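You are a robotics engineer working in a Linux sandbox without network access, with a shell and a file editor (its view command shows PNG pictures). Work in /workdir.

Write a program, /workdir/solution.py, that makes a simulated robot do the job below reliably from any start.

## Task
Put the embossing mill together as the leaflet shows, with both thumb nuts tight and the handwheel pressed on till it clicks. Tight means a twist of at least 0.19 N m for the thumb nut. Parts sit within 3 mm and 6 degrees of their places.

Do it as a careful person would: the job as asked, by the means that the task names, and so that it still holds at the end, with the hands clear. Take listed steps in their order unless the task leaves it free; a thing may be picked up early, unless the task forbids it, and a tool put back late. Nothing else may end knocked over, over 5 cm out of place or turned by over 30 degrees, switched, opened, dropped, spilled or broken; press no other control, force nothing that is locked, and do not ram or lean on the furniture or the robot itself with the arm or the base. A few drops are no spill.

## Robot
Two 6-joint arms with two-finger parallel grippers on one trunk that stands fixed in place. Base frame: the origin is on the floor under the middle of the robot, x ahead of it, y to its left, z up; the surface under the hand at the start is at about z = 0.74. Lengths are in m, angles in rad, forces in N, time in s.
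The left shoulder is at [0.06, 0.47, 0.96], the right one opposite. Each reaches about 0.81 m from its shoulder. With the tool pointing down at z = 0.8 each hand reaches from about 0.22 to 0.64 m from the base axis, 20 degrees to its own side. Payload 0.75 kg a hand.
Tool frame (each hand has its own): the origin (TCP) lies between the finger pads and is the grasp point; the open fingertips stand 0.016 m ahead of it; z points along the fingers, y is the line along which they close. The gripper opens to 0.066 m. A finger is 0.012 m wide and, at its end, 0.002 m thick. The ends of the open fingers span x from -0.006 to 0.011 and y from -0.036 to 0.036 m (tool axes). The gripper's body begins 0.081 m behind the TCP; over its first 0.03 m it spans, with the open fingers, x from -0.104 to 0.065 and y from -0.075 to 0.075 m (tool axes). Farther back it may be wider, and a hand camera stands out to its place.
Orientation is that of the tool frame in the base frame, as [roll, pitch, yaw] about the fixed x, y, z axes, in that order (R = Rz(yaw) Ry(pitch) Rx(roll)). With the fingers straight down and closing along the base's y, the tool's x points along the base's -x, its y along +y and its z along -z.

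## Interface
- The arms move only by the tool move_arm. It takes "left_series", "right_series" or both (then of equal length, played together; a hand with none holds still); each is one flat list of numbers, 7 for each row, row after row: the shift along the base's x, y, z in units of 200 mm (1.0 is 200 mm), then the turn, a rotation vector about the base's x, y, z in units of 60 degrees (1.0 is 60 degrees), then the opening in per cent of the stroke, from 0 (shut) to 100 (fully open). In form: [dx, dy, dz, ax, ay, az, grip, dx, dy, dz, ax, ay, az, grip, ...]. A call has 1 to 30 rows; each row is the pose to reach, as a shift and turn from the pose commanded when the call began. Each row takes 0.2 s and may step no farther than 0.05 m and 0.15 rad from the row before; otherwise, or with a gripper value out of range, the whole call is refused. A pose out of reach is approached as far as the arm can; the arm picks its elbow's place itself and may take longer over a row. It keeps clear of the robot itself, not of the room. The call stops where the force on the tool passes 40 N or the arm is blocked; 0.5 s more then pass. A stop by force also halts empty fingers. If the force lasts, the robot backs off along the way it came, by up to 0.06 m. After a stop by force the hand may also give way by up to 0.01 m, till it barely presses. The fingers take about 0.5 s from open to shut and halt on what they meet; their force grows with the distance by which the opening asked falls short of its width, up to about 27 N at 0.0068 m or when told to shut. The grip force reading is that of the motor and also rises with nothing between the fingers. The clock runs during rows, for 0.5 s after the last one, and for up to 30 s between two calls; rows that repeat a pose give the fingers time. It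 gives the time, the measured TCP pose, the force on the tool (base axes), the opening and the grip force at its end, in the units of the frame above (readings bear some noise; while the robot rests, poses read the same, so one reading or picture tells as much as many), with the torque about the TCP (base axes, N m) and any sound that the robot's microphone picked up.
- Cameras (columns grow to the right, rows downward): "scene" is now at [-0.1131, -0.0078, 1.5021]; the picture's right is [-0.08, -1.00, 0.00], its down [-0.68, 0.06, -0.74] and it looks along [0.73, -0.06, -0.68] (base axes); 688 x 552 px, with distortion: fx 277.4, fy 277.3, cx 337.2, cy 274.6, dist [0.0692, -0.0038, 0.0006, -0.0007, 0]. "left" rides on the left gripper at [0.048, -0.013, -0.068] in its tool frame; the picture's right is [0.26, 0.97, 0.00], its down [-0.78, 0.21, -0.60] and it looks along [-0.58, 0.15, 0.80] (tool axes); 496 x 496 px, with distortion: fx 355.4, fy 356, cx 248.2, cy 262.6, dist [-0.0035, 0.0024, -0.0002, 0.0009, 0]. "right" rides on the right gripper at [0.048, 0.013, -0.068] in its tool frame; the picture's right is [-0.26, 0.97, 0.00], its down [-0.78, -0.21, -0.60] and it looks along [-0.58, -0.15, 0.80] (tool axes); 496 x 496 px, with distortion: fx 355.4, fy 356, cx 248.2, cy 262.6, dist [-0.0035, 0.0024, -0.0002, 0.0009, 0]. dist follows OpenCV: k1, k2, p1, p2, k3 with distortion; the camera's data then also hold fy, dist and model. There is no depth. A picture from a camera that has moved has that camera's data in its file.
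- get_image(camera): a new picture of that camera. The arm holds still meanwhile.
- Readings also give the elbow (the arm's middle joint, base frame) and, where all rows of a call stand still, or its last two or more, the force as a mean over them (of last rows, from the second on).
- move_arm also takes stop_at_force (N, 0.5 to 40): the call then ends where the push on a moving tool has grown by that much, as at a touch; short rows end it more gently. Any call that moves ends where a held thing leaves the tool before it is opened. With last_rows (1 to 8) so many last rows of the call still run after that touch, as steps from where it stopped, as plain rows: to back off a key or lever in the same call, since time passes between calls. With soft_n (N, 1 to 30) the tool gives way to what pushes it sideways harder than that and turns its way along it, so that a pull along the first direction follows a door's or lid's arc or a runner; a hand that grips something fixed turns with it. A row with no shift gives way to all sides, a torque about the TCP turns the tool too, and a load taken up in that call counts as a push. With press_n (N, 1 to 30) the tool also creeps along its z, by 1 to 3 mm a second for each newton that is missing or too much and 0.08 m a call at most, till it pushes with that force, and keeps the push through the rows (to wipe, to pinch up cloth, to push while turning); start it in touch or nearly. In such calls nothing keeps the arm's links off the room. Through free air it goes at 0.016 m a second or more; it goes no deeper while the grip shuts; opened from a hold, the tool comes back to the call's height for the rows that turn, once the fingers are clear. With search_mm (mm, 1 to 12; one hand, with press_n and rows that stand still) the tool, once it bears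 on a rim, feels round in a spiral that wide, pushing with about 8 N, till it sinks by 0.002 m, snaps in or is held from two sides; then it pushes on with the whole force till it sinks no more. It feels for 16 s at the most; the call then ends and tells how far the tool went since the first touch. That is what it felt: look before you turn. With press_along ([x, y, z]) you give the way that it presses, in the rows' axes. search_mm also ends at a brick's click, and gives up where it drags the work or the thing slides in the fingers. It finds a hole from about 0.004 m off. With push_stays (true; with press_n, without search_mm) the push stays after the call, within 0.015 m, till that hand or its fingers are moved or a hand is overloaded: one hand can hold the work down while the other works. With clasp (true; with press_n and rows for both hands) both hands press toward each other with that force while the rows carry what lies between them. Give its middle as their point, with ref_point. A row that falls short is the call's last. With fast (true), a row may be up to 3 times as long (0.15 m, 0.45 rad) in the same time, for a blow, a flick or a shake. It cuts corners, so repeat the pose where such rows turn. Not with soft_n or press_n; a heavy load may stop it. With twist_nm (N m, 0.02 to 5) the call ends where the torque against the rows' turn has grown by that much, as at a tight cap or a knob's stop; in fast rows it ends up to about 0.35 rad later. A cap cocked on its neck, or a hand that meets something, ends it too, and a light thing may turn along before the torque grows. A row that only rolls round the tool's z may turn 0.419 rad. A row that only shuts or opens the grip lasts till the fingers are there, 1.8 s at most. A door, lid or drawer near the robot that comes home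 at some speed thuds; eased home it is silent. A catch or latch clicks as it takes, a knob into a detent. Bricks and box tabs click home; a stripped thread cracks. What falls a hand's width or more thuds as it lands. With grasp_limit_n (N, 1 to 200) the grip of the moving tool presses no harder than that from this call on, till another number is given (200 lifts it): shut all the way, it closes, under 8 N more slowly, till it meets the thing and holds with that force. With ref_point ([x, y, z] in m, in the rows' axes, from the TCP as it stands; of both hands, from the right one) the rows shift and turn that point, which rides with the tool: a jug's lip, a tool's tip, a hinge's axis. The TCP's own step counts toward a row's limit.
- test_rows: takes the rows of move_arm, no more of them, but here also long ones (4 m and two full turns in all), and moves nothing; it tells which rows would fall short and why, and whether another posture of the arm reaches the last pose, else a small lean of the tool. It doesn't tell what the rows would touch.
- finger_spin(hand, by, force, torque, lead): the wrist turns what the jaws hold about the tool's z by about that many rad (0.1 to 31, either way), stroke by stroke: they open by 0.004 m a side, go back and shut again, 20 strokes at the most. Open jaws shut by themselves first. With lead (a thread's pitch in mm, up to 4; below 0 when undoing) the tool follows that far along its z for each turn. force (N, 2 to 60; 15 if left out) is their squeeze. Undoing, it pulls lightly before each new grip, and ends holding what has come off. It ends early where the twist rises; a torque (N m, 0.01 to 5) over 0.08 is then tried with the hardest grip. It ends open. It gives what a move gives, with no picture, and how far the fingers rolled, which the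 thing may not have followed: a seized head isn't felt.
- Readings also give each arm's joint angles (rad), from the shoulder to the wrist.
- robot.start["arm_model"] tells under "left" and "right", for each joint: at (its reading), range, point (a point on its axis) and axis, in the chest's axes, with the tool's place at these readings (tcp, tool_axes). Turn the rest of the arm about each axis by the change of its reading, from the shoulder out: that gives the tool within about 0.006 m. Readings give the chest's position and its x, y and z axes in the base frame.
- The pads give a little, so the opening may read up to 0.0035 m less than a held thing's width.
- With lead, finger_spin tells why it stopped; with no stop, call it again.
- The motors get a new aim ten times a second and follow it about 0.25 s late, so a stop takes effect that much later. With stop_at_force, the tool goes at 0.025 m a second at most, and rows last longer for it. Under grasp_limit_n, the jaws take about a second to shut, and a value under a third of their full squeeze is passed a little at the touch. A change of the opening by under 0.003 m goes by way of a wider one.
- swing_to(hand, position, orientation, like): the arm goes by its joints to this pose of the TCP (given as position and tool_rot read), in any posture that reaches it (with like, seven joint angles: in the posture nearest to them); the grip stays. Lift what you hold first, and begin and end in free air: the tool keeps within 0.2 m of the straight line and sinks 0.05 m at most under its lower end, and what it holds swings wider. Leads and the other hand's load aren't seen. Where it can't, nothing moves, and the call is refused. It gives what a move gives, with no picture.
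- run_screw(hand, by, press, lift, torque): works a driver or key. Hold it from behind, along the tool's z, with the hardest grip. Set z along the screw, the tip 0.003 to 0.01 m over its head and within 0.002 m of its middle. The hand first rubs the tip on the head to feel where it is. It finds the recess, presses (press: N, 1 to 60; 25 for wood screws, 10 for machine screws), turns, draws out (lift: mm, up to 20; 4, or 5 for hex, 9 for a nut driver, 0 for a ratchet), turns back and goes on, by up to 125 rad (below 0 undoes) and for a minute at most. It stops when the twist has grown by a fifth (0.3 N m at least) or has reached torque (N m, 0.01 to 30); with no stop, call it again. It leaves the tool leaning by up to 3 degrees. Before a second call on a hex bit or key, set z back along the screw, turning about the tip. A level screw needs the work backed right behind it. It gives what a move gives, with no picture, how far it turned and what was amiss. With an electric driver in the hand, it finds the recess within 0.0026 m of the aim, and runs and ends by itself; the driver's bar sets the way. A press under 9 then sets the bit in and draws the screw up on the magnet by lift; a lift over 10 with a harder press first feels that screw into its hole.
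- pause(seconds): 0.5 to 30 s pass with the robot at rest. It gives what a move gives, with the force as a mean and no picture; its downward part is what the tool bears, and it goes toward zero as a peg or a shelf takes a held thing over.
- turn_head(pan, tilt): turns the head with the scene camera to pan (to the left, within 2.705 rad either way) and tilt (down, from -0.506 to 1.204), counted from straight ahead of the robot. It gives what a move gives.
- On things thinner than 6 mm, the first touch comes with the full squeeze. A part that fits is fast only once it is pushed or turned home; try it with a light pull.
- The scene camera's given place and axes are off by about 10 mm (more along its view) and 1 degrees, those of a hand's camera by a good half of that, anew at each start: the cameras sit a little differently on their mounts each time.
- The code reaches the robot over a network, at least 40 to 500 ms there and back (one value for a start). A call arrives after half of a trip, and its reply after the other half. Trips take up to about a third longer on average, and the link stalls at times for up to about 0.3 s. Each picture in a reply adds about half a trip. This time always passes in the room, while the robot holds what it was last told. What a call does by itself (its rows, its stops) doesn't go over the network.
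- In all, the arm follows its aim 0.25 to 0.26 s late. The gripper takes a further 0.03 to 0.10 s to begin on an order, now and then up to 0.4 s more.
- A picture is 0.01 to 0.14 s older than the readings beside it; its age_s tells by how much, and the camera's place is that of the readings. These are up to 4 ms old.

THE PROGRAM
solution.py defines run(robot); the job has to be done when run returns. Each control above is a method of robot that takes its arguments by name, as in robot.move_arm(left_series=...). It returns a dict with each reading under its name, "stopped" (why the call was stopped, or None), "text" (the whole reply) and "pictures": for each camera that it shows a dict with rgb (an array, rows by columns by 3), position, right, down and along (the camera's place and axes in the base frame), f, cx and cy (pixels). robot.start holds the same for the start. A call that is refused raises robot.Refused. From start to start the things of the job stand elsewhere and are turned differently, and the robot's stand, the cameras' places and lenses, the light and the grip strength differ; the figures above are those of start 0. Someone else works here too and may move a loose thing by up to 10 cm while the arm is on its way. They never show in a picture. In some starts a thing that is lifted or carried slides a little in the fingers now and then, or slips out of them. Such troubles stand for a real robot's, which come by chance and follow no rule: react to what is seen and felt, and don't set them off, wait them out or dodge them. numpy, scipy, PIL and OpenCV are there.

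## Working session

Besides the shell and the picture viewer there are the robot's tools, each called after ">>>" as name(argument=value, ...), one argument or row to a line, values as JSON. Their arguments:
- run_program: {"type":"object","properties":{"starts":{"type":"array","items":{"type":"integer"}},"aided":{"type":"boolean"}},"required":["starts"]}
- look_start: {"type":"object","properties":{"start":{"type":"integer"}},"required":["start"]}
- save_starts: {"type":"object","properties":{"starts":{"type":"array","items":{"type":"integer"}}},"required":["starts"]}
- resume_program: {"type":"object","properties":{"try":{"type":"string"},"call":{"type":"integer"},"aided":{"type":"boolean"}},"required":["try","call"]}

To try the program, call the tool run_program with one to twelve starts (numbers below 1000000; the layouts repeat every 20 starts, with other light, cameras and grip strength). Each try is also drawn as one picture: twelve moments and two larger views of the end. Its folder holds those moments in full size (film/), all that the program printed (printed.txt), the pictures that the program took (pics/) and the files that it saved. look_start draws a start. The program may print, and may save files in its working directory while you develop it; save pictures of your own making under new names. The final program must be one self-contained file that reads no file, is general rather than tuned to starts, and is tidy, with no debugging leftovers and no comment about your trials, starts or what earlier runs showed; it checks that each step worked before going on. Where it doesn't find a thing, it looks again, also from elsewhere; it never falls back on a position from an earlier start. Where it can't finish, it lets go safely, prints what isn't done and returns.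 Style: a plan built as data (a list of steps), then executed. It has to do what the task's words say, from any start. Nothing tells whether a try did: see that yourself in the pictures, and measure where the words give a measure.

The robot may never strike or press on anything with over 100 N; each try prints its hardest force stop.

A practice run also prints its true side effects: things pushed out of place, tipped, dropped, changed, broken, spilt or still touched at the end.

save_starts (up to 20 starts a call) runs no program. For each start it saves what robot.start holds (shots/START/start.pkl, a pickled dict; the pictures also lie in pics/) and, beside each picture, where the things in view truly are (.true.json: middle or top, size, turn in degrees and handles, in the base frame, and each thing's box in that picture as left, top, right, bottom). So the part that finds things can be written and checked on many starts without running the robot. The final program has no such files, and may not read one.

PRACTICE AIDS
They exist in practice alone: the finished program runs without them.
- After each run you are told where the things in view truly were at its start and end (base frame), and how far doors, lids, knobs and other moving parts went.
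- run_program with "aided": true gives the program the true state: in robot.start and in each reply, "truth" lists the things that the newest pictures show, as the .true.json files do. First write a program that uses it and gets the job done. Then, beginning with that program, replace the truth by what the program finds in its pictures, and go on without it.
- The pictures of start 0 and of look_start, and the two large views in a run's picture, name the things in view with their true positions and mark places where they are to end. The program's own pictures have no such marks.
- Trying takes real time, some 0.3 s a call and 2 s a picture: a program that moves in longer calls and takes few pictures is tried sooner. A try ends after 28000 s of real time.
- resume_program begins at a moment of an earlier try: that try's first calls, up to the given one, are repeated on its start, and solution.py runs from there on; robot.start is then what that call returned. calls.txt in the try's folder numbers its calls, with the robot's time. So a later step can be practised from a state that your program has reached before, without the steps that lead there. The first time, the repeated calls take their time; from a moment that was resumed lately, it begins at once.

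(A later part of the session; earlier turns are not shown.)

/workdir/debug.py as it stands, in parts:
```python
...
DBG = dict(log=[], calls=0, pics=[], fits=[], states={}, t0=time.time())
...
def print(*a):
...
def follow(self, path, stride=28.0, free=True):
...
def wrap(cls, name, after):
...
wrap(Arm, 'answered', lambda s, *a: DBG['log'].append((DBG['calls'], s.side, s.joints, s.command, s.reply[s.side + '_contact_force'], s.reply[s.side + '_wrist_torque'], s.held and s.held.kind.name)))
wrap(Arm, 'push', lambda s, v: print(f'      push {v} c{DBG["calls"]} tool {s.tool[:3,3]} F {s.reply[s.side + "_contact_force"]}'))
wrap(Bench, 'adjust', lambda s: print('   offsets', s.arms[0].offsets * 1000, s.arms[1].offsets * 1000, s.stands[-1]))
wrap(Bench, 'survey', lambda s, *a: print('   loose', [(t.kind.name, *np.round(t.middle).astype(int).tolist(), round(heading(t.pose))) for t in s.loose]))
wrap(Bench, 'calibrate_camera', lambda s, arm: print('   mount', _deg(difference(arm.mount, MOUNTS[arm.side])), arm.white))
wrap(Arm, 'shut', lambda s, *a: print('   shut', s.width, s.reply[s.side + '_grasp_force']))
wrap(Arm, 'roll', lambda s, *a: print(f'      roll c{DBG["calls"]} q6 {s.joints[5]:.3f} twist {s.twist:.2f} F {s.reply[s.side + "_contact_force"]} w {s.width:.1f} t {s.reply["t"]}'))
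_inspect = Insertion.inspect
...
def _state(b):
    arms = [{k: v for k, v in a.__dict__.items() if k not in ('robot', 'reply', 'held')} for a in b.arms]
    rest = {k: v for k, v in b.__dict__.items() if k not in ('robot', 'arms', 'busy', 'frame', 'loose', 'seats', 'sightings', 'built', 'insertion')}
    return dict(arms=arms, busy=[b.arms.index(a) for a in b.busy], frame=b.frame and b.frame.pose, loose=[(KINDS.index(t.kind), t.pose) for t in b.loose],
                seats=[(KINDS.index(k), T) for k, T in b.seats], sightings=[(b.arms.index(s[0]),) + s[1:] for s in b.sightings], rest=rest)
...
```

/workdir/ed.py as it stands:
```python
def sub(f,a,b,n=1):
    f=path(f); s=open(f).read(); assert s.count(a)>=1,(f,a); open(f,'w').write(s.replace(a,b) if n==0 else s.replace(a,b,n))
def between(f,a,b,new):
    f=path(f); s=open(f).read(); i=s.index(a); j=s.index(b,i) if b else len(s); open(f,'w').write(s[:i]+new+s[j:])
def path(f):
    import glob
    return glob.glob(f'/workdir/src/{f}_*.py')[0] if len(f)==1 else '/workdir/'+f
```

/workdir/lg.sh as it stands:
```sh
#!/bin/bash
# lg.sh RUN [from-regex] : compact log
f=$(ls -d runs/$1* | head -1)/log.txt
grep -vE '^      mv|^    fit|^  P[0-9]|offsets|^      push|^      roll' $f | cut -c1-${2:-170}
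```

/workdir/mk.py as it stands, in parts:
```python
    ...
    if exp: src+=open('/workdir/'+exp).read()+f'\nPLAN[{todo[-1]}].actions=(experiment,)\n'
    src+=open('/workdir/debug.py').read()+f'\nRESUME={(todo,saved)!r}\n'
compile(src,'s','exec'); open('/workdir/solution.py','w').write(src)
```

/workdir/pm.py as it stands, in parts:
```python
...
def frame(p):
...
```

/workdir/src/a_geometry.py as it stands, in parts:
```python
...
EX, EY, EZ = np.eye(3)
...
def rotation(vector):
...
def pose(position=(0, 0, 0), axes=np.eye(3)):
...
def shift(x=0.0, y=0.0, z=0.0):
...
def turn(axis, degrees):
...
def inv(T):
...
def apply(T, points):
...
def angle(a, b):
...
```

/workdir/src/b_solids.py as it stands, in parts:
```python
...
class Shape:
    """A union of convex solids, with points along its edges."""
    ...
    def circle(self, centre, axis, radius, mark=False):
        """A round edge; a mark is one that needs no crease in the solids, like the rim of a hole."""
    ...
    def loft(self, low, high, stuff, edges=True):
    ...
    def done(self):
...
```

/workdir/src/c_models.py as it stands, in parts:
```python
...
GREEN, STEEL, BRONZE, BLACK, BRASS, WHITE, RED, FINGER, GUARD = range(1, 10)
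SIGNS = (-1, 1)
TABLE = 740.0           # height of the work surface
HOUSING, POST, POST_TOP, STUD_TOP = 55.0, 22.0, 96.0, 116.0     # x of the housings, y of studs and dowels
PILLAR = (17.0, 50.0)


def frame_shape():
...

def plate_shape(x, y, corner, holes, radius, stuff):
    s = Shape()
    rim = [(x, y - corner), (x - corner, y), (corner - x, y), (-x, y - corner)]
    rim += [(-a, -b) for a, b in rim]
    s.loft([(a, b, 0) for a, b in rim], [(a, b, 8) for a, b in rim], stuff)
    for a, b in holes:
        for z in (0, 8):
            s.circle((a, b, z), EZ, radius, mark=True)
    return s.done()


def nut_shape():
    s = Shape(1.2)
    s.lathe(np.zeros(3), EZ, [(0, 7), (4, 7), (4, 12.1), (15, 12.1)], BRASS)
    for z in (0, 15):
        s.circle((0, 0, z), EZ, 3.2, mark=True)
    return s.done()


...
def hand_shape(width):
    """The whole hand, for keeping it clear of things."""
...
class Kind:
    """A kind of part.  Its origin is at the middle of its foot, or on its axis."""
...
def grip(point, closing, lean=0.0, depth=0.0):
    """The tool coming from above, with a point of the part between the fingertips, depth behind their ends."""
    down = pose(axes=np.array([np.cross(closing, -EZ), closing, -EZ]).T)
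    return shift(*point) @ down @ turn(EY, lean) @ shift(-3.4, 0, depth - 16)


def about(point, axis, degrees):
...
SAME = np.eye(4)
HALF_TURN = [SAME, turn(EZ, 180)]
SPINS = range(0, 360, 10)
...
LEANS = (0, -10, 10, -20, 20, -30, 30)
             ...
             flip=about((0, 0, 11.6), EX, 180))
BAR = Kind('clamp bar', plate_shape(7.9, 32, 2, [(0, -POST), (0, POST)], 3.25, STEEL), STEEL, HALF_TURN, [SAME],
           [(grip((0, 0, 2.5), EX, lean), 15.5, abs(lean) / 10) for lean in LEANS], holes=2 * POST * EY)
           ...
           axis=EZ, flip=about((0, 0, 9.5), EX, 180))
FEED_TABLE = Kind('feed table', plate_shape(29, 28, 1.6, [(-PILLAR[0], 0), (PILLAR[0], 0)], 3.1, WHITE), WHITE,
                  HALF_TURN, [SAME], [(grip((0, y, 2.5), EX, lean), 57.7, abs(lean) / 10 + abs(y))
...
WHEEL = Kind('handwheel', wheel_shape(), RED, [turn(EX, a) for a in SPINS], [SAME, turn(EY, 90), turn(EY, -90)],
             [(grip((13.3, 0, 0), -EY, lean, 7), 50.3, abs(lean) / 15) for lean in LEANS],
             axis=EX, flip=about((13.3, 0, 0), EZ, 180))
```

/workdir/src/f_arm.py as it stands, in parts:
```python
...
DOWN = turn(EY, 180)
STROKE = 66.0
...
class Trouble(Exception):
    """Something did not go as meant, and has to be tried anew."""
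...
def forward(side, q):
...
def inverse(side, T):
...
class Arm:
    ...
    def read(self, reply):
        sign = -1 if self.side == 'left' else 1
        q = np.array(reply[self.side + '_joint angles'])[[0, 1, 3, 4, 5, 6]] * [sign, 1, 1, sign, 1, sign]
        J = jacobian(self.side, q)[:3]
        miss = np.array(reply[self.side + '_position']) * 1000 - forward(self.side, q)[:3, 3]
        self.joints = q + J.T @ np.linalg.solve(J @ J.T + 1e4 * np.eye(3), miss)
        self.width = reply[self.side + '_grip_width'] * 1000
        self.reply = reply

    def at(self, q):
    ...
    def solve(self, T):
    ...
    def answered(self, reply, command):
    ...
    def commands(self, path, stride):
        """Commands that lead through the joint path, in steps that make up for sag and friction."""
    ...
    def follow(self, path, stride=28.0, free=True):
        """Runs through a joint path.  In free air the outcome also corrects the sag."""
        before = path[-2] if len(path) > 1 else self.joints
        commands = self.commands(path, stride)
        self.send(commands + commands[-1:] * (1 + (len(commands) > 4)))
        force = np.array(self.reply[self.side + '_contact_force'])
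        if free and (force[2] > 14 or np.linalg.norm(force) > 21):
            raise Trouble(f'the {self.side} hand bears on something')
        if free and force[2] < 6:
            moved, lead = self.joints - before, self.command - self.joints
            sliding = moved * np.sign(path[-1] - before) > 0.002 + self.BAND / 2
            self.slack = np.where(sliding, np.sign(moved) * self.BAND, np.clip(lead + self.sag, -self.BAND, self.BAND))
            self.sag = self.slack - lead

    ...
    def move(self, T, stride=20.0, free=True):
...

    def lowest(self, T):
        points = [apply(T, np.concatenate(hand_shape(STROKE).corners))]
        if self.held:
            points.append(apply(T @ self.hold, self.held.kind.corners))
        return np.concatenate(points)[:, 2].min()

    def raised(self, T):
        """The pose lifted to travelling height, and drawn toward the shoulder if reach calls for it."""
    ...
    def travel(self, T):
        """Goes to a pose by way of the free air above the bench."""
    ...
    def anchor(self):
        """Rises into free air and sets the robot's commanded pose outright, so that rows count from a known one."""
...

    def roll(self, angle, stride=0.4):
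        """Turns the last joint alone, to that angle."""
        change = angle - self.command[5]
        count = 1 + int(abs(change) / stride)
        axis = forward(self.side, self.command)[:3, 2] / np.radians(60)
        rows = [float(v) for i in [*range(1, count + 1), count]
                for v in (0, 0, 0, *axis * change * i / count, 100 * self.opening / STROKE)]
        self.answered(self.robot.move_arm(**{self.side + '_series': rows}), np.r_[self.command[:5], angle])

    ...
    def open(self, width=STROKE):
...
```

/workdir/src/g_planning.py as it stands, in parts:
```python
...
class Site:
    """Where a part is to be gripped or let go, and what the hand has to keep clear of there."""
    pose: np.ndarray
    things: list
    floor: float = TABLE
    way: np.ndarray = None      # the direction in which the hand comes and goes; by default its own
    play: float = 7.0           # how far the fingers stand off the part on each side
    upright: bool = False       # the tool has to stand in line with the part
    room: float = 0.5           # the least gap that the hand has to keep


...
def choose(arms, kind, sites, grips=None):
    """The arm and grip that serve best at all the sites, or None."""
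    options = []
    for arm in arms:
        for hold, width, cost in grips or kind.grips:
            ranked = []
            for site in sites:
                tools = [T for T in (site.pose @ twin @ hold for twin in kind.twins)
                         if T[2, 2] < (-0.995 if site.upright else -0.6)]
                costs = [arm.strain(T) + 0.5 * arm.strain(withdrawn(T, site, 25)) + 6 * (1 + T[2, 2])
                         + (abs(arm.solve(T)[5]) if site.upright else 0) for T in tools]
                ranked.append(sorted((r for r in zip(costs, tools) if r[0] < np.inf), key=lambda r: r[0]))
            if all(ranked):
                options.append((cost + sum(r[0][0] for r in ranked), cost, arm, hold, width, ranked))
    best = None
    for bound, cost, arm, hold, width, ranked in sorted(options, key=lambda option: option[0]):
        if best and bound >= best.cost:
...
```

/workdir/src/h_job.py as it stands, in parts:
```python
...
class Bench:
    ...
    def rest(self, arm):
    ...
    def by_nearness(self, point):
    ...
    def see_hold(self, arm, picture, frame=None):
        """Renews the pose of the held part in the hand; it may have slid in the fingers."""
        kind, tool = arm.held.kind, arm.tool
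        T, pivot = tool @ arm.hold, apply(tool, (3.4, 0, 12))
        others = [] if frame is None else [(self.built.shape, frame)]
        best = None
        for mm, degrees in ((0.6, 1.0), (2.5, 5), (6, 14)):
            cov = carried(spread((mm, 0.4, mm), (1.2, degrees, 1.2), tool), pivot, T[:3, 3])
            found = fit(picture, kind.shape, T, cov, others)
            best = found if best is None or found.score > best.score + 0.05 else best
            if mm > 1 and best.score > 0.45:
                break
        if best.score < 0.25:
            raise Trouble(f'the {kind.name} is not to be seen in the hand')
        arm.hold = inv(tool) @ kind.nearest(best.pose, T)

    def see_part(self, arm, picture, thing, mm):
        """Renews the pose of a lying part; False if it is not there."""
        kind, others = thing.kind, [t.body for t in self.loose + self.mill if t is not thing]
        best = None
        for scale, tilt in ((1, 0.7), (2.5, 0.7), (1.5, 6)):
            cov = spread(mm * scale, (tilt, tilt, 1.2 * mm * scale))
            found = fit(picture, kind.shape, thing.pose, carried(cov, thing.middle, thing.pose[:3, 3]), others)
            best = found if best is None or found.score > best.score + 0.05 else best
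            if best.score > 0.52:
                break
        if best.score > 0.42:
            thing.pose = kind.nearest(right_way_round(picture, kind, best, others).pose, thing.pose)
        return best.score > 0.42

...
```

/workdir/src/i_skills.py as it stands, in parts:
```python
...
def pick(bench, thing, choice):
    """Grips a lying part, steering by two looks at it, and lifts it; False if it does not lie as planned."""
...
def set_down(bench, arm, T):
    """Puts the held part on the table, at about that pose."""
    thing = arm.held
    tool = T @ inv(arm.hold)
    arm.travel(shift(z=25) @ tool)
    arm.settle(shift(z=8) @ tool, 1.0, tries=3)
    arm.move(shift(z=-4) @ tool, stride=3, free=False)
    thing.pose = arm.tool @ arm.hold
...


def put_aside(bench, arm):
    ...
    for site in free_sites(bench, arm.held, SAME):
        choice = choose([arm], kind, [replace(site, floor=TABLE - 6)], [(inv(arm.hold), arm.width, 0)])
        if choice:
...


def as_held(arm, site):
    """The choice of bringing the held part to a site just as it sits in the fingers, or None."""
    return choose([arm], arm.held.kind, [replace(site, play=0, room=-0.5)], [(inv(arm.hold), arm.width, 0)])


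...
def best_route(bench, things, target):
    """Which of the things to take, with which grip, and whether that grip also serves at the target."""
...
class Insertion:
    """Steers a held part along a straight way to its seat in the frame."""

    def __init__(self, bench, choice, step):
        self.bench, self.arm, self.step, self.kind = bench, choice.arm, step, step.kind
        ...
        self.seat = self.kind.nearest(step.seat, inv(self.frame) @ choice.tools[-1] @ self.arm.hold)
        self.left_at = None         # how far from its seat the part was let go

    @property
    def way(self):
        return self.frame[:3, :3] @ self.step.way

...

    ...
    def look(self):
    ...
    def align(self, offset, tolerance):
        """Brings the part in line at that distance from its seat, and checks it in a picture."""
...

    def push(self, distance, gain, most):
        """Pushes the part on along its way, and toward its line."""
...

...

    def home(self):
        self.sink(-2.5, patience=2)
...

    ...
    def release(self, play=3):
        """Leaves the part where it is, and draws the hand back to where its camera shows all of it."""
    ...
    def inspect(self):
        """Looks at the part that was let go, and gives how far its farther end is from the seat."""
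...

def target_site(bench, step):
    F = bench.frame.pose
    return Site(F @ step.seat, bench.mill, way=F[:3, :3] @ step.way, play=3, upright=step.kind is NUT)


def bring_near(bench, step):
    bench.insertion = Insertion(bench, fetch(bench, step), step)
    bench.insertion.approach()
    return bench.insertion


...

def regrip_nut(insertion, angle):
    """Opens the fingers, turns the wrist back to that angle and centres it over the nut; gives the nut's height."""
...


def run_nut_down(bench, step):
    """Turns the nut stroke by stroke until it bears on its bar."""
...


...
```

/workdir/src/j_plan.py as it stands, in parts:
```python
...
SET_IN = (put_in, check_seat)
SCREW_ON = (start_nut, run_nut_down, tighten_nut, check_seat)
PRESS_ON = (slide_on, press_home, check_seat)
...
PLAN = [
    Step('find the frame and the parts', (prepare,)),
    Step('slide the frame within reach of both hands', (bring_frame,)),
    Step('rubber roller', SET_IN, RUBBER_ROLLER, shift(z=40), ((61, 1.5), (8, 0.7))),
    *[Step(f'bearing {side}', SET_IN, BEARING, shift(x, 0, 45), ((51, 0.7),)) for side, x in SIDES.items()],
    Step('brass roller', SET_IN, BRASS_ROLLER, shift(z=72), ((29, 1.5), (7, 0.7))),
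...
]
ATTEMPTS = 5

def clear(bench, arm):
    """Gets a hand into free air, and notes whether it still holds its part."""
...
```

```bash
cd /workdir; cp -r src src_030; cat > p1.py <<'EOF'
from ed import *
# models
between('c','def plate_shape','def nut_shape','''def plate_shape(x, y, corner, holes, radius, stuff, bevel=0.0):
    s, faces = Shape(), []
    for z, less in ((0, 0), (8, bevel)):
        a, b = x - less, y - less
        half = [(a, b - corner), (a - corner, b), (corner - a, b), (-a, b - corner)]
        faces.append([(sign * u, sign * v, z) for sign in SIGNS for u, v in half])
        for hole in holes:
            s.circle((*hole, z), EZ, radius + less, mark=True)
    s.loft(*faces, stuff)
    return s.done()


''')
sub('c',"PILLAR = (17.0, 50.0)\n","PILLAR = (17.0, 50.0)\nPAD = 3.4               # the middle of the finger pads, along the tool's x\n")
sub('c',"shift(-3.4, 0, depth - 16)","shift(-PAD, 0, depth - 16)")
sub('h',"apply(tool, (3.4, 0, 12))","apply(tool, (PAD, 0, 12))")
between('c',"BAR = Kind(","FEED_TABLE = Kind","""BAR = Kind('clamp bar', plate_shape(7.9, 32, 2, [(0, -POST), (0, POST)], 3.25, STEEL, 0.3), STEEL, HALF_TURN, [SAME],
           [(grip((0, 11, 2.5), side * EX, lean), 15.5, abs(lean) / 10) for side in SIGNS for lean in LEANS],
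           holes=2 * POST * EY)
NUT = Kind('thumb nut', nut_shape(), BRASS, [turn(EZ, a) for a in SPINS], [SAME],
           [(grip((0, 0.7, 5), EX, lean), 23.5, abs(lean) / 10) for lean in (0, -10, 10, -20, 20, -30, 30, -40, 40)],
           axis=EZ, flip=about((0, 0, 9.5), EX, 180))
""")
# arm
sub('f',"""        force = np.array(self.reply[self.side + '_contact_force'])
        if free and (force[2] > 14 or np.linalg.norm(force) > 21):""","""        if free and (self.force[2] > 14 or np.linalg.norm(self.force) > 21):""")
sub('f',"if free and force[2] < 6:","if free and self.force[2] < 6:")
sub('f',"""        self.width = reply[self.side + '_grip_width'] * 1000
""","""        self.width = reply[self.side + '_grip_width'] * 1000
        self.force = np.array(reply[self.side + '_contact_force'])
""")
between('f',"    def roll(self","    @property\n    def twist",'''    def creep(self, T, tolerance):
        """Shifts the command step by step, till the tool has come to a near place."""
        for _ in range(8):
            miss = (T - self.tool)[:3, 3]
            if np.linalg.norm(miss) > tolerance:
                self.push(0.7 * miss / max(1, np.linalg.norm(miss) / 3))

    def roll(self, angle):
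        """Turns the hand about the line between its pads, till the last joint stands at that angle."""
        start, change = forward(self.side, self.command), angle - self.command[5]
        count = 1 + int(abs(change) / 0.4)
        rows = [float(v) for i in [*range(1, count + 1), count]
                for v in (0, 0, 0, *start[:3, 2] * change * i / count / np.radians(60), 100 * self.opening / STROKE)]
        reply = self.robot.move_arm(**{self.side + '_series': rows}, ref_point=(PAD * start[:3, 0] / 1000).tolist())
        self.answered(reply, inverse(self.side, start @ about(PAD * EX, EZ, np.degrees(change))))

''')
sub('f',"""    def lowest(self, T):
        points = [apply(T, np.concatenate(hand_shape(STROKE).corners))]""","""    def lowest(self, T, width=STROKE):
        points = [apply(T, np.concatenate(hand_shape(round(width)).corners))]""")
# planning
sub('g',"""    room: float = 0.5 ""","""    twins: list = None          # the part's turns that will do here, if not all of them
    room: float = 0.5 """)
sub('g',"for twin in kind.twins)\n","for twin in site.twins or kind.twins)\n")
sub('h',"""            if best.score > 0.52:
                break
        if best.score > 0.42:""","""            if best.score > (0.52 if scale == 1 else 0.45):
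                break
        if best.score > 0.42:""")
# skills
sub('i',"""    tool = T @ inv(arm.hold)
    arm.travel(shift(z=25) @ tool)""","""    tool = T @ inv(arm.hold)
    tool = shift(z=TABLE - arm.lowest(tool, arm.width)) @ tool
    arm.travel(shift(z=25) @ tool)""")
sub('i',"floor=TABLE - 6","floor=TABLE - 20")
sub('i',"""[replace(site, play=0, room=-0.5)]""","""[replace(site, play=0, room=-0.5, twins=None)]""")
between('i',"    def push(self, distance","    def home(self)",'''    def push(self, distance, gain=0.7, most=1.0, aim=np.zeros(3)):
        """Pushes the part on along its way, and toward its line or a point beside it."""
        aside = (self.frame @ self.seat - self.arm.tool @ self.arm.hold)[:3, 3] + aim
        aside -= self.way * (aside @ self.way)
        self.arm.push(gain * aside / max(1, gain * np.linalg.norm(aside) / most) - distance * self.way)

    def feel_in(self, contact, press):
        """Advances the part in small steps; while it stands on a rim, it is slid round its line under a light push."""
        stood = 0
        for _ in range(26):
            if self.offset < max(contact - 4.5, 3):
                return True
            load = self.arm.force @ self.way
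            advance = 2.0 if self.offset > contact + 2 else np.clip(0.6 * (press - load), -1.5, 2)
            stood += advance < 1.2
            radius = np.clip(0.2 * (stood - 3), 0, 1.8) * (self.offset > contact - 2)
            self.push(advance + 0.8 * (self.offset < contact - 2), most=1.4 if stood else 1.0,
                      aim=radius * rotation(0.7 * stood * self.way) @ self.frame[:3, 1])
        return False

    def sink(self, depth, patience):
        """Advances the part in its guides till it is that far from its seat, or goes no farther."""
        self.arm.move(self.tool(depth), stride=3.5, free=False)
        pressed = 0
        while self.offset > depth and pressed < patience:
            before = self.offset
            self.push(1.8, most=1.5)
            pressed = pressed + 1 if before - self.offset < 0.5 else 0

    def back_off(self, contact):
        self.arm.move(self.tool(contact + 10), stride=6, free=False)
        self.look()

    def enter(self, contact, tolerance):
        """Gets the part past the place where it first meets its guides."""
        for press in (7, 8, 10, 12):
            self.align(contact + 6, tolerance)
            if self.feel_in(contact, press):
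                return
            self.back_off(contact)
        raise Trouble(f'the {self.kind.name} does not go in')

''')
between('i',"def target_site","def bring_near",'''def target_site(bench, step):
    """A nut has to be held in line to be turned, and a bar by the end that meets its stud first."""
    F = bench.frame.pose
    return Site(F @ step.seat, bench.mill, way=F[:3, :3] @ step.way, play=3, upright=step.kind is NUT,
                twins=[SAME] if step.kind is BAR else None)


''')
between('i',"def regrip_nut","def run_nut_down",'''def change_hands(bench, step):
    """Leaves the nut to the other arm if that one is less stretched over it."""
    insertion, choice = bench.insertion, choose(bench.arms, NUT, [target_site(bench, step)])
    if choice and choice.arm is bench.by_nearness(choice.tools[0][:2, 3])[0] and choice.arm is not insertion.arm:
        insertion.release(8)
        choice.arm.hold = inv(choice.grip)
        bench.insertion = Insertion(bench, choice, step, insertion.left_at)


def regrip_nut(insertion, angle):
    """Opens the fingers, turns the wrist back to that angle and centres it over the nut; gives the nut's height."""
    arm = insertion.arm
    if arm.opening == 0:
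        arm.open(42)
        arm.push(8 * EZ)
        arm.roll(angle)
    height = insertion.inspect()
    over = arm.solve(insertion.frame @ shift(z=insertion.left_at + 21.5) @ insertion.step.seat @ DOWN)[:5]
    if abs(arm.joints[5] - angle) > 0.2:
        arm.move(shift(z=15) @ arm.at(np.r_[over, arm.joints[5]]) @ shift(-PAD))
        arm.roll(angle)
    T = arm.at(np.r_[over, angle]) @ shift(-PAD)
    arm.move(T, stride=4)
    arm.creep(T, 1.3)
    return height


''')
sub('i',"def __init__(self, bench, choice, step):","def __init__(self, bench, choice, step, left_at=None):")
sub('i',"self.left_at = None         # how","self.left_at = left_at      # how")
sub('j',"(start_nut, run_nut_down,","(start_nut, change_hands, run_nut_down,")
sub('j',"ATTEMPTS = 5","ATTEMPTS = 8")
sub('debug.py',"""wrap(Arm, 'push', lambda s, v: print(f'      push {v} c{DBG["calls"]} tool {s.tool[:3,3]} F {s.reply[s.side + "_contact_force"]}'))""",
"""wrap(Arm, 'push', lambda s, v: print(f'      push {v} c{DBG["calls"]} tool {s.tool[:3,3]} F {s.reply[s.side + "_contact_force"]}'))
wrap(Insertion, 'push', lambda s, *a: print(f'      push    at {(inv(s.frame @ s.step.seat) @ s.arm.tool @ s.arm.hold)[:3,3]}'))
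_feel = Insertion.feel_in
def feel_in(s, *a):
    c = DBG['calls']; r = _feel(s, *a); print(f'   feel_in {a} {r} in {DBG["calls"] - c} steps, F {s.arm.force}'); return r
Insertion.feel_in = feel_in""")
sub('debug.py',"if k not in ('robot', 'reply', 'held')}","if k not in ('robot', 'reply', 'held', 'force')}")
EOF
python3 p1.py; grep -n "insertion.push(" src/i_skills.py; python3 mk.py 8-13 019_start0 8
```

```text
404:            insertion.push(2, 0.6, 1)
420:        insertion.push(3.5, 0.3, 0.5)
426:            insertion.push(-3, 0, 0)
resume /workdir/runs/019_start0 call 319
```

```bash
cd /workdir; python3 - <<'EOF'
from ed import *
sub('i',"insertion.push(-3, 0, 0)","insertion.push(-3, 0)")
sub('c',"grip((0, 0.7, 5), EX, lean)","grip((0, 0, 5), EX, lean)")
EOF
python3 mk.py 8-10 019_start0 8
```

```text
resume /workdir/runs/019_start0 call 319
```

>>> resume_program(
  try="019_start0",
  call=319,
)

```text
start 0: the program ran to its end; ended at 834 s after 152 calls; force stops 0; side effects: em nut is still touched; picture: runs/033_start0/film.png
truly, at the start (base frame, m): mill frame middle [0.528, -0.072, 0.797], turned -82.0 degrees; rubber roller middle [0.676, 0.172, 0.764], turned -180.0 degrees; brass roller middle [0.606, 0.161, 0.764], turned -180.0 degrees; bronze bearing middle [0.495, -0.225, 0.762], turned -90.0 degrees; pressure block middle [0.495, -0.34, 0.76], turned -90.0 degrees; clamp bar middle [0.58, -0.23, 0.758], turned -90.0 degrees; feed table middle [0.509, 0.226, 0.758], turned -90.0 degrees; bronze bearing middle [0.495, -0.282, 0.762], turned -90.0 degrees; pressure block middle [0.495, -0.397, 0.76], turned -90.0 degrees; clamp bar middle [0.58, -0.285, 0.758], turned -90.0 degrees; feed table middle [0.509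, 0.116, 0.758], turned -90.0 degrees; thumb nut middle [0.665, -0.232, 0.755], turned 90.0 degrees; thumb nut middle [0.665, -0.294, 0.755], turned 90.0 degrees; handwheel middle [0.619, -0.381, 0.774], turned 0.0 degrees; bearing board middle [0.58, -0.31, 0.749], turned -90.0 degrees; roller board middle [0.584, 0.171, 0.747], turned -90.0 degrees
truly, at the end (base frame, m): mill frame middle [0.334, -0.027, 0.797], turned -58.0 degrees; rubber roller middle [0.334, -0.026, 0.78], turned -148.0 degrees; brass roller middle [0.34, -0.035, 0.812], turned -148.0 degrees; bronze bearing middle [0.305, 0.02, 0.799], turned -58.0 degrees; pressure block middle [0.363, -0.073, 0.824], turned -58.0 degrees; clamp bar middle [0.363, -0.073, 0.84], turned 122.0 degrees; feed table middle [0.506, 0.227, 0.758], turned -90.0 degrees; pressure block middle [0.305, 0.02, 0.824], turned 122.0 degrees; clamp bar middle [0.305, 0.02, 0.84], turned -58.0 degrees; feed table middle [0.506, 0.117, 0.758], turned -90.0 degrees; thumb nut middle [0.332, -0.226, 0.762], turned -152.0 degrees; thumb nut middle [0.341, -0.22, 0.747], turned -16.0 degrees; handwheel middle [0.613, -0.384, 0.774], turned 0.0 degrees; bearing board middle [0.574, -0.312, 0.749], turned -90.0 degrees; roller board middle [0.581, 0.172, 0.747], turned -90.0 degrees
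thumb nut far from the handwheel: the right arm was stopped: stopped in row 1 (right hand): the held thing left the tool; the commanded pose is now th [c436]
thumb nut far from the handwheel: the right hand bears on something [c461]
withdrawing the right hand: the right hand bears on something [c467]
withdrawing the right hand: the right hand bears on something [c471]
Not done: thumb nut far from the handwheel; thumb nut by the handwheel; feed table by the studs; feed table by the dowels; handwheel [c471]
END 471 calls, 23 pictures, 528 s real, 20 s cpu [c471]
```

```bash
cd /workdir; ./lg.sh 033 190 | head -60; grep -n -A22 "pick thumb nut" runs/033_start0/log.txt | cut -c1-170 | sed -n 20,75p
```

```text
=== step 8 clamp bar far from the handwheel: call 319, t 591.8, 350 s real, 2 s cpu
 pick clamp bar at [ 581.46 -290.65  752.84] by right cost 2.9 grip [ 0.  14.4 18.5] leans [0, 0]
   shut 15.2 27.1
   => along 32.07 (32.5) aside 3.06 off [-2.4  -1.61 32.07  0.97 -0.98  0.05]
   => along 26.35 (26.8) aside 1.59 off [-0.99 -1.18 26.35  0.87  0.56  0.1 ]
   => along 25.81 (26.0) aside 1.13 off [-0.83 -0.71 25.81  0.49  0.3   0.07]
   feel_in (20, 7) True in 5 steps, F [2.3 4.1 1.3]
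   => along 1.15 (1.2) aside 0.75 off [-0.33  0.62  1.15 -0.01  0.49  0.25]
   inspect 0.3 (0.5) score 0.69 frame [332.7 -27.1] -58.0
=== step 9 clamp bar by the handwheel: call 366, t 654.8, 393 s real, 8 s cpu
 pick clamp bar at [ 581.19 -235.43  754.01] by right cost 3.7 grip [ 0.  14.4 18.5] leans [0, 0]
   shut 15.2 27.8
   => along 43.32 (44.1) aside 3.22 off [-2.83  0.72 43.32  1.64  0.37 -0.74]
   => along 26.58 (26.6) aside 1.23 off [ 0.97  0.21 26.58 -0.13  0.22  0.48]
   => along 25.75 (25.8) aside 0.28 off [-0.22  0.18 25.75 -0.13  0.52 -0.06]
   feel_in (20, 7) True in 7 steps, F [-1.6 -2.4  1.8]
   => along 1.60 (1.8) aside 0.41 off [-0.15  0.11  1.6  -0.48  0.75  0.61]
   inspect -0.3 (0.0) score 0.55 frame [332.05 -29.07] -58.3
=== step 10 thumb nut far from the handwheel: call 417, t 728.0, 440 s real, 14 s cpu
 pick thumb nut at [ 663.56 -300.16  755.07] by right cost 3.3 grip [ 0.    2.28 21.2 ] leans [20, 20]
   shut 23.599999999999998 26.7
   reply move_arm ['heard: thud'] None
   reply move_arm [] stopped in row 1 (right hand): the held thing left the tool; the commanded pose is now the measured one
thumb nut far from the handwheel: the right arm was stopped: stopped in row 1 (right hand): the held thing left the tool; the commanded pose is now the measured one
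 pick thumb nut at [ 664.17 -238.65  754.87] by right cost 4.5 grip [ 0.    2.28 21.2 ] leans [20, 20]
   shut 22.599999999999998 26.9
thumb nut far from the handwheel: the right hand bears on something
withdrawing the right hand: the right hand bears on something
withdrawing the right hand: the right hand bears on something
Not done: thumb nut far from the handwheel; thumb nut by the handwheel; feed table by the studs; feed table by the dowels; handwheel
END 471 calls, 23 pictures, 528 s real, 20 s cpu
179-    fit thumb nut 0.85 e43 d[ 0.3  -0.02 -0.02  0.05  0.17 -0.02] sd[0.62 0.21 0.41 0.74 0.67 1.2 ]
180-   reply move_arm ['heard: thud'] None
181-   reply move_arm [] stopped in row 1 (right hand): the held thing left the tool; the commanded pose is now the measured one
182-thumb nut far from the handwheel: the right arm was stopped: stopped in row 1 (right hand): the held thing left the tool; the commanded pose is now the measured one
--
188: pick thumb nut at [ 664.17 -238.65  754.87] by right cost 4.5 grip [ 0.    2.28 21.2 ] leans [20, 20]
189-      mv r c446 err [ 3.2  -0.59  5.77  0.29 -0.55 -0.09] F [-3.1, -1.2, 0.5] w 66.0
190-  P20 right call 447 tool [ 646.07 -247.08  830.74] w 66.0
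191-    fit thumb nut 0.72 e53 d[-4.84  0.67 -1.11  0.03  0.18  0.  ] sd[0.63 0.22 0.88 0.65 0.64 4.8 ]
192-      mv r c448 err [-1.2  -2.4   0.67 -0.08  0.16  0.05] F [-9.1, -2.6, 1.3] w 66.0
193-  P21 right call 449 tool [ 648.48 -244.01  790.72] w 66.0
194-    fit thumb nut 0.69 e45 d[-0.29  0.04 -0.05 -0.05  0.26  0.  ] sd[0.53 0.2  0.49 0.62 0.57 1.8 ]
195-      mv r c451 err [-0.11  0.03  0.42  0.15 -0.14  0.05] F [-9.5, -3.7, 2.2] w 31.8
196-      mv r c452 err [ 0.42  0.51  1.29  0.11  0.05 -0.04] F [-10.1, -3.9, 1.0] w 31.8
197-      mv r c453 err [ 1.97  0.11  1.43 -0.07 -0.44 -0.05] F [-1.7, -0.6, 2.2] w 31.8
198-      mv r c454 err [ 0.32  1.04  0.77  0.18 -0.1  -0.06] F [2.5, 0.5, 0.5] w 31.8
199-   shut 22.599999999999998 26.9
200-      mv r c456 err [-2.84 -0.89 -8.54 -0.31  0.96  0.02] F [4.2, 1.7, -4.5] w 22.6
201-      mv r c457 err [-0.08 -0.58 -1.64 -0.17  0.18 -0.06] F [0.6, -0.3, -3.7] w 22.6
202-  P22 right call 458 tool [ 654.14 -239.3   899.85] w 22.6
203-    fit thumb nut 0.84 e41 d[ 0.18  0.06 -0.11 -0.18  0.28  0.  ] sd[0.4  0.22 0.28 0.77 0.53 1.2 ]
204-    fit thumb nut 0.85 e42 d[ 0.5   0.13 -0.34 -0.12  0.18 -0.  ] sd[0.61 0.24 0.42 0.77 0.67 1.2 ]
205-      mv r c460 err [ 1.43  4.94  6.73  1.57 -0.74 -0.05] F [0.8, 1.1, 2.0] w 22.5
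206-thumb nut far from the handwheel: the right hand bears on something
207-      mv contact r c462 err [-1.23 -2.48 -1.7  -0.16 -0.16 -0.16] F [-1.0, -0.5, -3.4] w 22.5
208-      mv r c466 err [ 1.07 -0.5   0.82 -0.39 -0.12  0.42] F [0.2, 0.8, 1.0] w 22.5
209-withdrawing the right hand: the right hand bears on something
210-      mv contact r c468 err [-1.14 -0.64 -0.64  0.23  0.07 -0.41] F [-1.4, -1.1, -2.4] w 22.5
```

```bash
cd /workdir; sed -n 160,188p runs/033_start0/log.txt | cut -c1-170; tail -62 runs/033_start0/calls.txt | head -22 | cut -c1-200; python3 v.py 033 18:110 22:110 19
```

```text
 pick thumb nut at [ 663.56 -300.16  755.07] by right cost 3.3 grip [ 0.    2.28 21.2 ] leans [20, 20]
      mv r c419 err [-0.29  0.36  4.83  0.29 -0.29 -0.16] F [1.7, -0.1, 2.1] w 65.4
  P16 right call 420 tool [ 640.95 -303.78  830.02] w 65.4
    fit thumb nut 0.73 e52 d[-1.83  1.42 -1.63 -0.    0.15  0.  ] sd[0.71 0.18 0.9  0.65 0.64 4.8 ]
      mv r c421 err [-1.39  0.13 -2.4  -0.14  0.14 -0.05] F [-7.5, -1.5, 1.5] w 65.4
  P17 right call 422 tool [ 650.2  -300.44  787.34] w 65.4
    fit thumb nut 0.71 e47 d[-0.43  0.09  0.   -0.02  0.28  0.  ] sd[0.54 0.18 0.47 0.63 0.56 1.8 ]
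      mv r c424 err [-0.51  1.    0.34 -0.14 -0.08  0.54] F [-8.1, -2.1, 1.0] w 32.5
      mv r c425 err [-1.17  0.25 -2.49  0.16  0.59 -0.35] F [-8.1, -3.2, 1.2] w 32.5
      mv r c426 err [ 1.27 -0.08  0.8  -0.03 -0.25  0.08] F [-4.7, -0.8, -0.6] w 32.5
      mv r c427 err [ 1.    0.82  0.95  0.03 -0.29  0.02] F [5.1, 0.9, -0.1] w 32.5
      mv r c428 err [-2.33  0.18 -2.78 -0.08  0.24  0.11] F [-7.6, -2.7, 1.0] w 32.5
      mv r c429 err [ 0.35  0.99  0.65 -0.01 -0.02  0.09] F [-9.3, -2.1, 0.9] w 32.5
      mv r c430 err [ 0.47  0.08 -0.81  0.12 -0.23 -0.1 ] F [2.0, -0.4, 1.4] w 32.5
   shut 23.599999999999998 26.7
      mv r c432 err [-1.11 -0.61 -4.77 -0.1   0.75  0.01] F [2.6, 0.3, -4.2] w 23.6
      mv r c433 err [ 0.2  -2.09 -0.24 -0.35  0.13 -0.42] F [0.7, -1.0, -3.6] w 23.6
  P18 right call 434 tool [ 658.28 -302.    900.14] w 23.6
    fit thumb nut 0.85 e43 d[ 0.17 -0.03  0.07  0.05  0.2  -0.02] sd[0.4  0.21 0.27 0.74 0.51 1.2 ]
    fit thumb nut 0.85 e43 d[ 0.3  -0.02 -0.02  0.05  0.17 -0.02] sd[0.62 0.21 0.41 0.74 0.67 1.2 ]
   reply move_arm ['heard: thud'] None
   reply move_arm [] stopped in row 1 (right hand): the held thing left the tool; the commanded pose is now the measured one
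thumb nut far from the handwheel: the right arm was stopped: stopped in row 1 (right hand): the held thing left the tool; the commanded pose is now the measured one
      mv contact r c438 err [ 0.95  1.34  5.08  0.66 -0.36  0.25] F [1.2, -0.2, -3.4] w 8.1
      mv r c442 err [-1.06 -1.    3.42  0.77 -0.23 -0.11] F [1.2, 0.9, -2.9] w 66.0
  P19 right call 443 tool [ 239.49  -89.59 1028.43] w 66.0
    fit mill frame 0.57 e123 d[ 0.79  1.87 -0.48  0.09  0.29  0.04] sd[0.36 0.31 0.69 0.28 0.25 0.23]
   offsets [  9.78   4.22   3.46 -49.88  12.46  17.76] [  2.84  -5.11  16.61 -22.11 -15.09 -21.19] [334.29 -27.72 -58.27]
 pick thumb nut at [ 664.17 -238.65  754.87] by right cost 4.5 grip [ 0.    2.28 21.2 ] leans [20, 20]
410 719.6 s move_arm
411 720.5 s move_arm
412 720.8 s get_image
413 723.4 s move_arm
414 724.5 s move_arm
415 726.9 s move_arm
416 728.0 s move_arm
417 728.2 s get_image
418 731.2 s move_arm
419 735.9 s move_arm
420 736.1 s get_image
421 739.0 s move_arm
422 739.2 s get_image
423 740.8 s move_arm
424 742.0 s move_arm
425 743.1 s move_arm
426 744.2 s move_arm
427 745.3 s move_arm
428 746.9 s move_arm
429 748.0 s move_arm
430 749.1 s move_arm
431 750.2 s move_arm
```

View /workdir/pics/m.png

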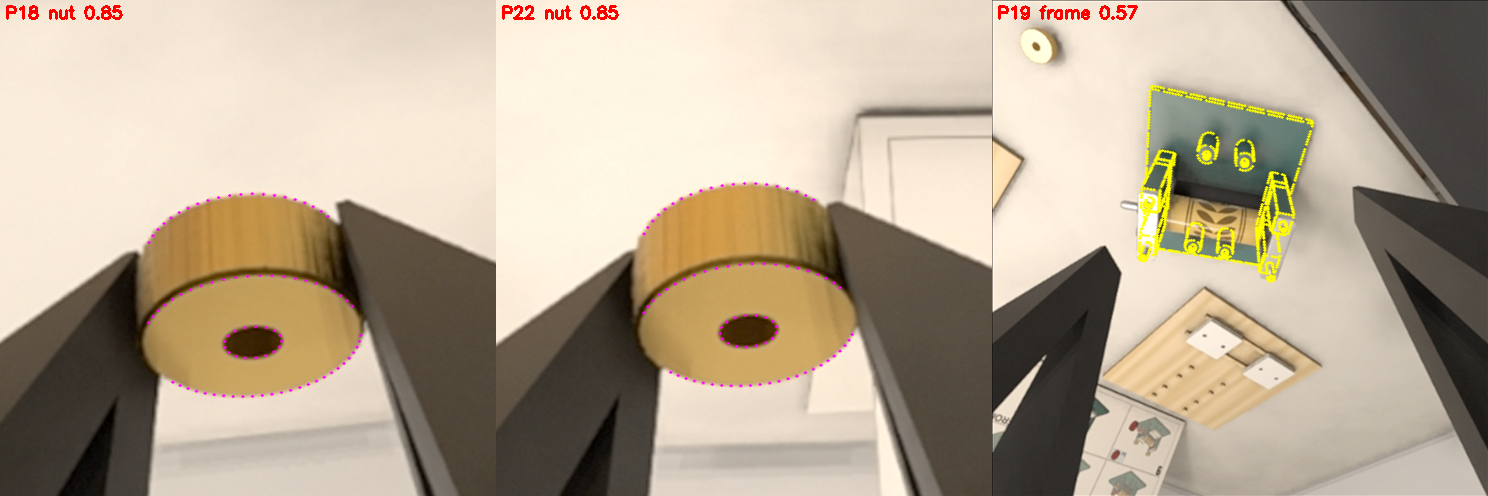

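```bash
cd /workdir; python3 -c "
import json,glob
f=sorted(glob.glob('shots/0/pics/*scene*.true.json'))[0]; d=json.load(open(f)); print(type(d)); 
for t in (d if isinstance(d,list) else d.get('things',d))[:12:3]: print(t)"; cat > e21.py <<'EOF'

def experiment(bench, step):
    rng = np.random.default_rng(int(bench.frame.pose[0, 3] * 1000))
    DBG['drops'] = []
    def truth():
        return bench.robot.get_image(camera='scene').get('truth', [])
    order = [PLAN[i] for i in (12, 13, 8, 9, 3, 4, 6, 7, 10, 11, 14, 5, 2)]
    for st in order:
        try:
            kind = st.kind
            things = [t for t in bench.loose if t.kind is kind]
            route = things and best_route(bench, things, target_site(bench, st))
            if not route: continue
            thing, choice, direct = route; arm = choice.arm
            if not pick(bench, thing, choice): continue
            goal = choice.tools[-1]
            goal = shift(z=st.contacts[0][0] + 18) @ goal if direct and kind is not WHEEL else shift(z=25) @ goal
            a, b = arm.tool, arm.raised(goal)
            if rng.random() < 0.5:
                tilt = turn(EY, rng.uniform(-30, 30)); a, b = arm.raised(a @ tilt), arm.raised(b @ tilt)
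                arm.follow([arm.solve(a)])
            frac = rng.choice([0, rng.uniform(0.05, 1.0)], p=[0.35, 0.65])
            cmds = arm.commands([arm.solve(b)], 28.0)[:22]
            k = int(frac * (len(cmds) - 1)); cmds = cmds[:k + 3] if k else [arm.command] * 2
            cmds = [arm.command] + cmds
            rows = np.array(arm.rows(cmds)).reshape(-1, 7); arm.opening = min(arm.width + 8, STROKE); rows[k:, 6] = 100 * arm.opening / STROKE
            arm.held = None
            try: arm.answered(bench.robot.move_arm(**{arm.side + '_series': rows.ravel().tolist()}), cmds[-1])
            except Trouble: pass
            where = arm.tool[:3, 3]
            arm.anchor(); arm.open(); bench.rest(arm); bench.robot.pause(seconds=3)
            tr = truth()
            known = [t.middle for t in bench.loose if t.kind is kind] + [d['middle'] for d in DBG['drops'] if d['kind'] == kind.name and d['middle'] is not None]
            mine = [np.array(t['middle']) * 1000 for t in tr if t['name'].startswith(kind.name)]
            mine = [m for m in mine if all(np.linalg.norm(m - k) > 16 for k in known)]
            d = dict(kind=kind.name, where=where, frac=frac, middle=mine[0] if mine else None, truth=tr, pics=[], frame=bench.frame.pose, loose=[(t.kind.name, t.pose) for t in bench.loose])
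            DBG['drops'].append(d)
            print(' DROP', kind.name, f'{frac:.2f}', where, d['middle'])
            if not mine: continue
            for point, dist, roll in [(np.r_[mine[0][:2] + rng.uniform(-70, 70, 2), TABLE + 20], 310, 0)] + [(mine[0] + rng.normal(size=3) * 4, 230, r) for r in (0, 90, -90)]:
                for arm in bench.by_nearness(point):
                    p = next((p for far in (0, 25, 50, 90) if (p := bench.look(arm, point, dist + far, roll))), None)
                    if p: d['pics'].append(p.number); break
        except Exception as e:
            print(' trouble', e)
            for arm in bench.busy:
                arm.held = None; arm.open(); clear(bench, arm)
EOF
python3 mk.py 0-2 e21.py
```

```text
<class 'dict'>
{'name': 'mill frame', 'centre': [0.528, -0.072, 0.797], 'size': [0.15, 0.172, 0.114], 'yaw': -82.0, 'tilt': 0, 'foot_top_z': [0.74, 0.854], 'box': [317, 279, 370, 332]}
{'name': 'bronze bearing', 'centre': [0.495, -0.225, 0.762], 'size': [0.021, 0.03, 0.027], 'yaw': -90.0, 'tilt': 0, 'foot_top_z': [0.748, 0.775], 'box': [383, 304, 392, 316]}
{'name': 'feed table', 'centre': [0.509, 0.226, 0.758], 'size': [0.058, 0.056, 0.008], 'yaw': -90.0, 'tilt': 0, 'foot_top_z': [0.754, 0.762], 'box': [244, 308, 265, 323]}
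{'name': 'clamp bar', 'centre': [0.58, -0.285, 0.758], 'size': [0.016, 0.064, 0.008], 'yaw': -90.0, 'tilt': 0, 'foot_top_z': [0.754, 0.762], 'box': [394, 285, 403, 299]}
```

```bash
cd /workdir; python3 - <<'EOF'
s=open('e21.py').read()
s=s.replace("""            mine = [np.array(t['middle']) * 1000 for t in tr if t['name'].startswith(kind.name)]
            mine = [m for m in mine if all(np.linalg.norm(m - k) > 16 for k in known)]
""","""            def new(tr): return [t for t in tr if t['name'].startswith(kind.name) and all(np.linalg.norm(np.array(t['centre']) * 1000 - k) > 18 for k in known)]
            if not new(tr) and bench.look(arm, (*where[:2], TABLE + 20), 350):
                tr = bench.robot.get_image(camera=arm.side).get('truth', [])
            mine = [np.array(t['centre']) * 1000 for t in new(tr)]
""").replace("d = dict(kind=kind.name,","d = dict(true=(new(tr) + [None])[0], kind=kind.name,").replace("where, d['middle'])","where, d['middle'], d['true'] and (d['true']['tilt'], d['true']['foot_top_z']))")
open('e21.py','w').write(s)
EOF
python3 mk.py 0-2 e21.py
```

```text
(no output)
```

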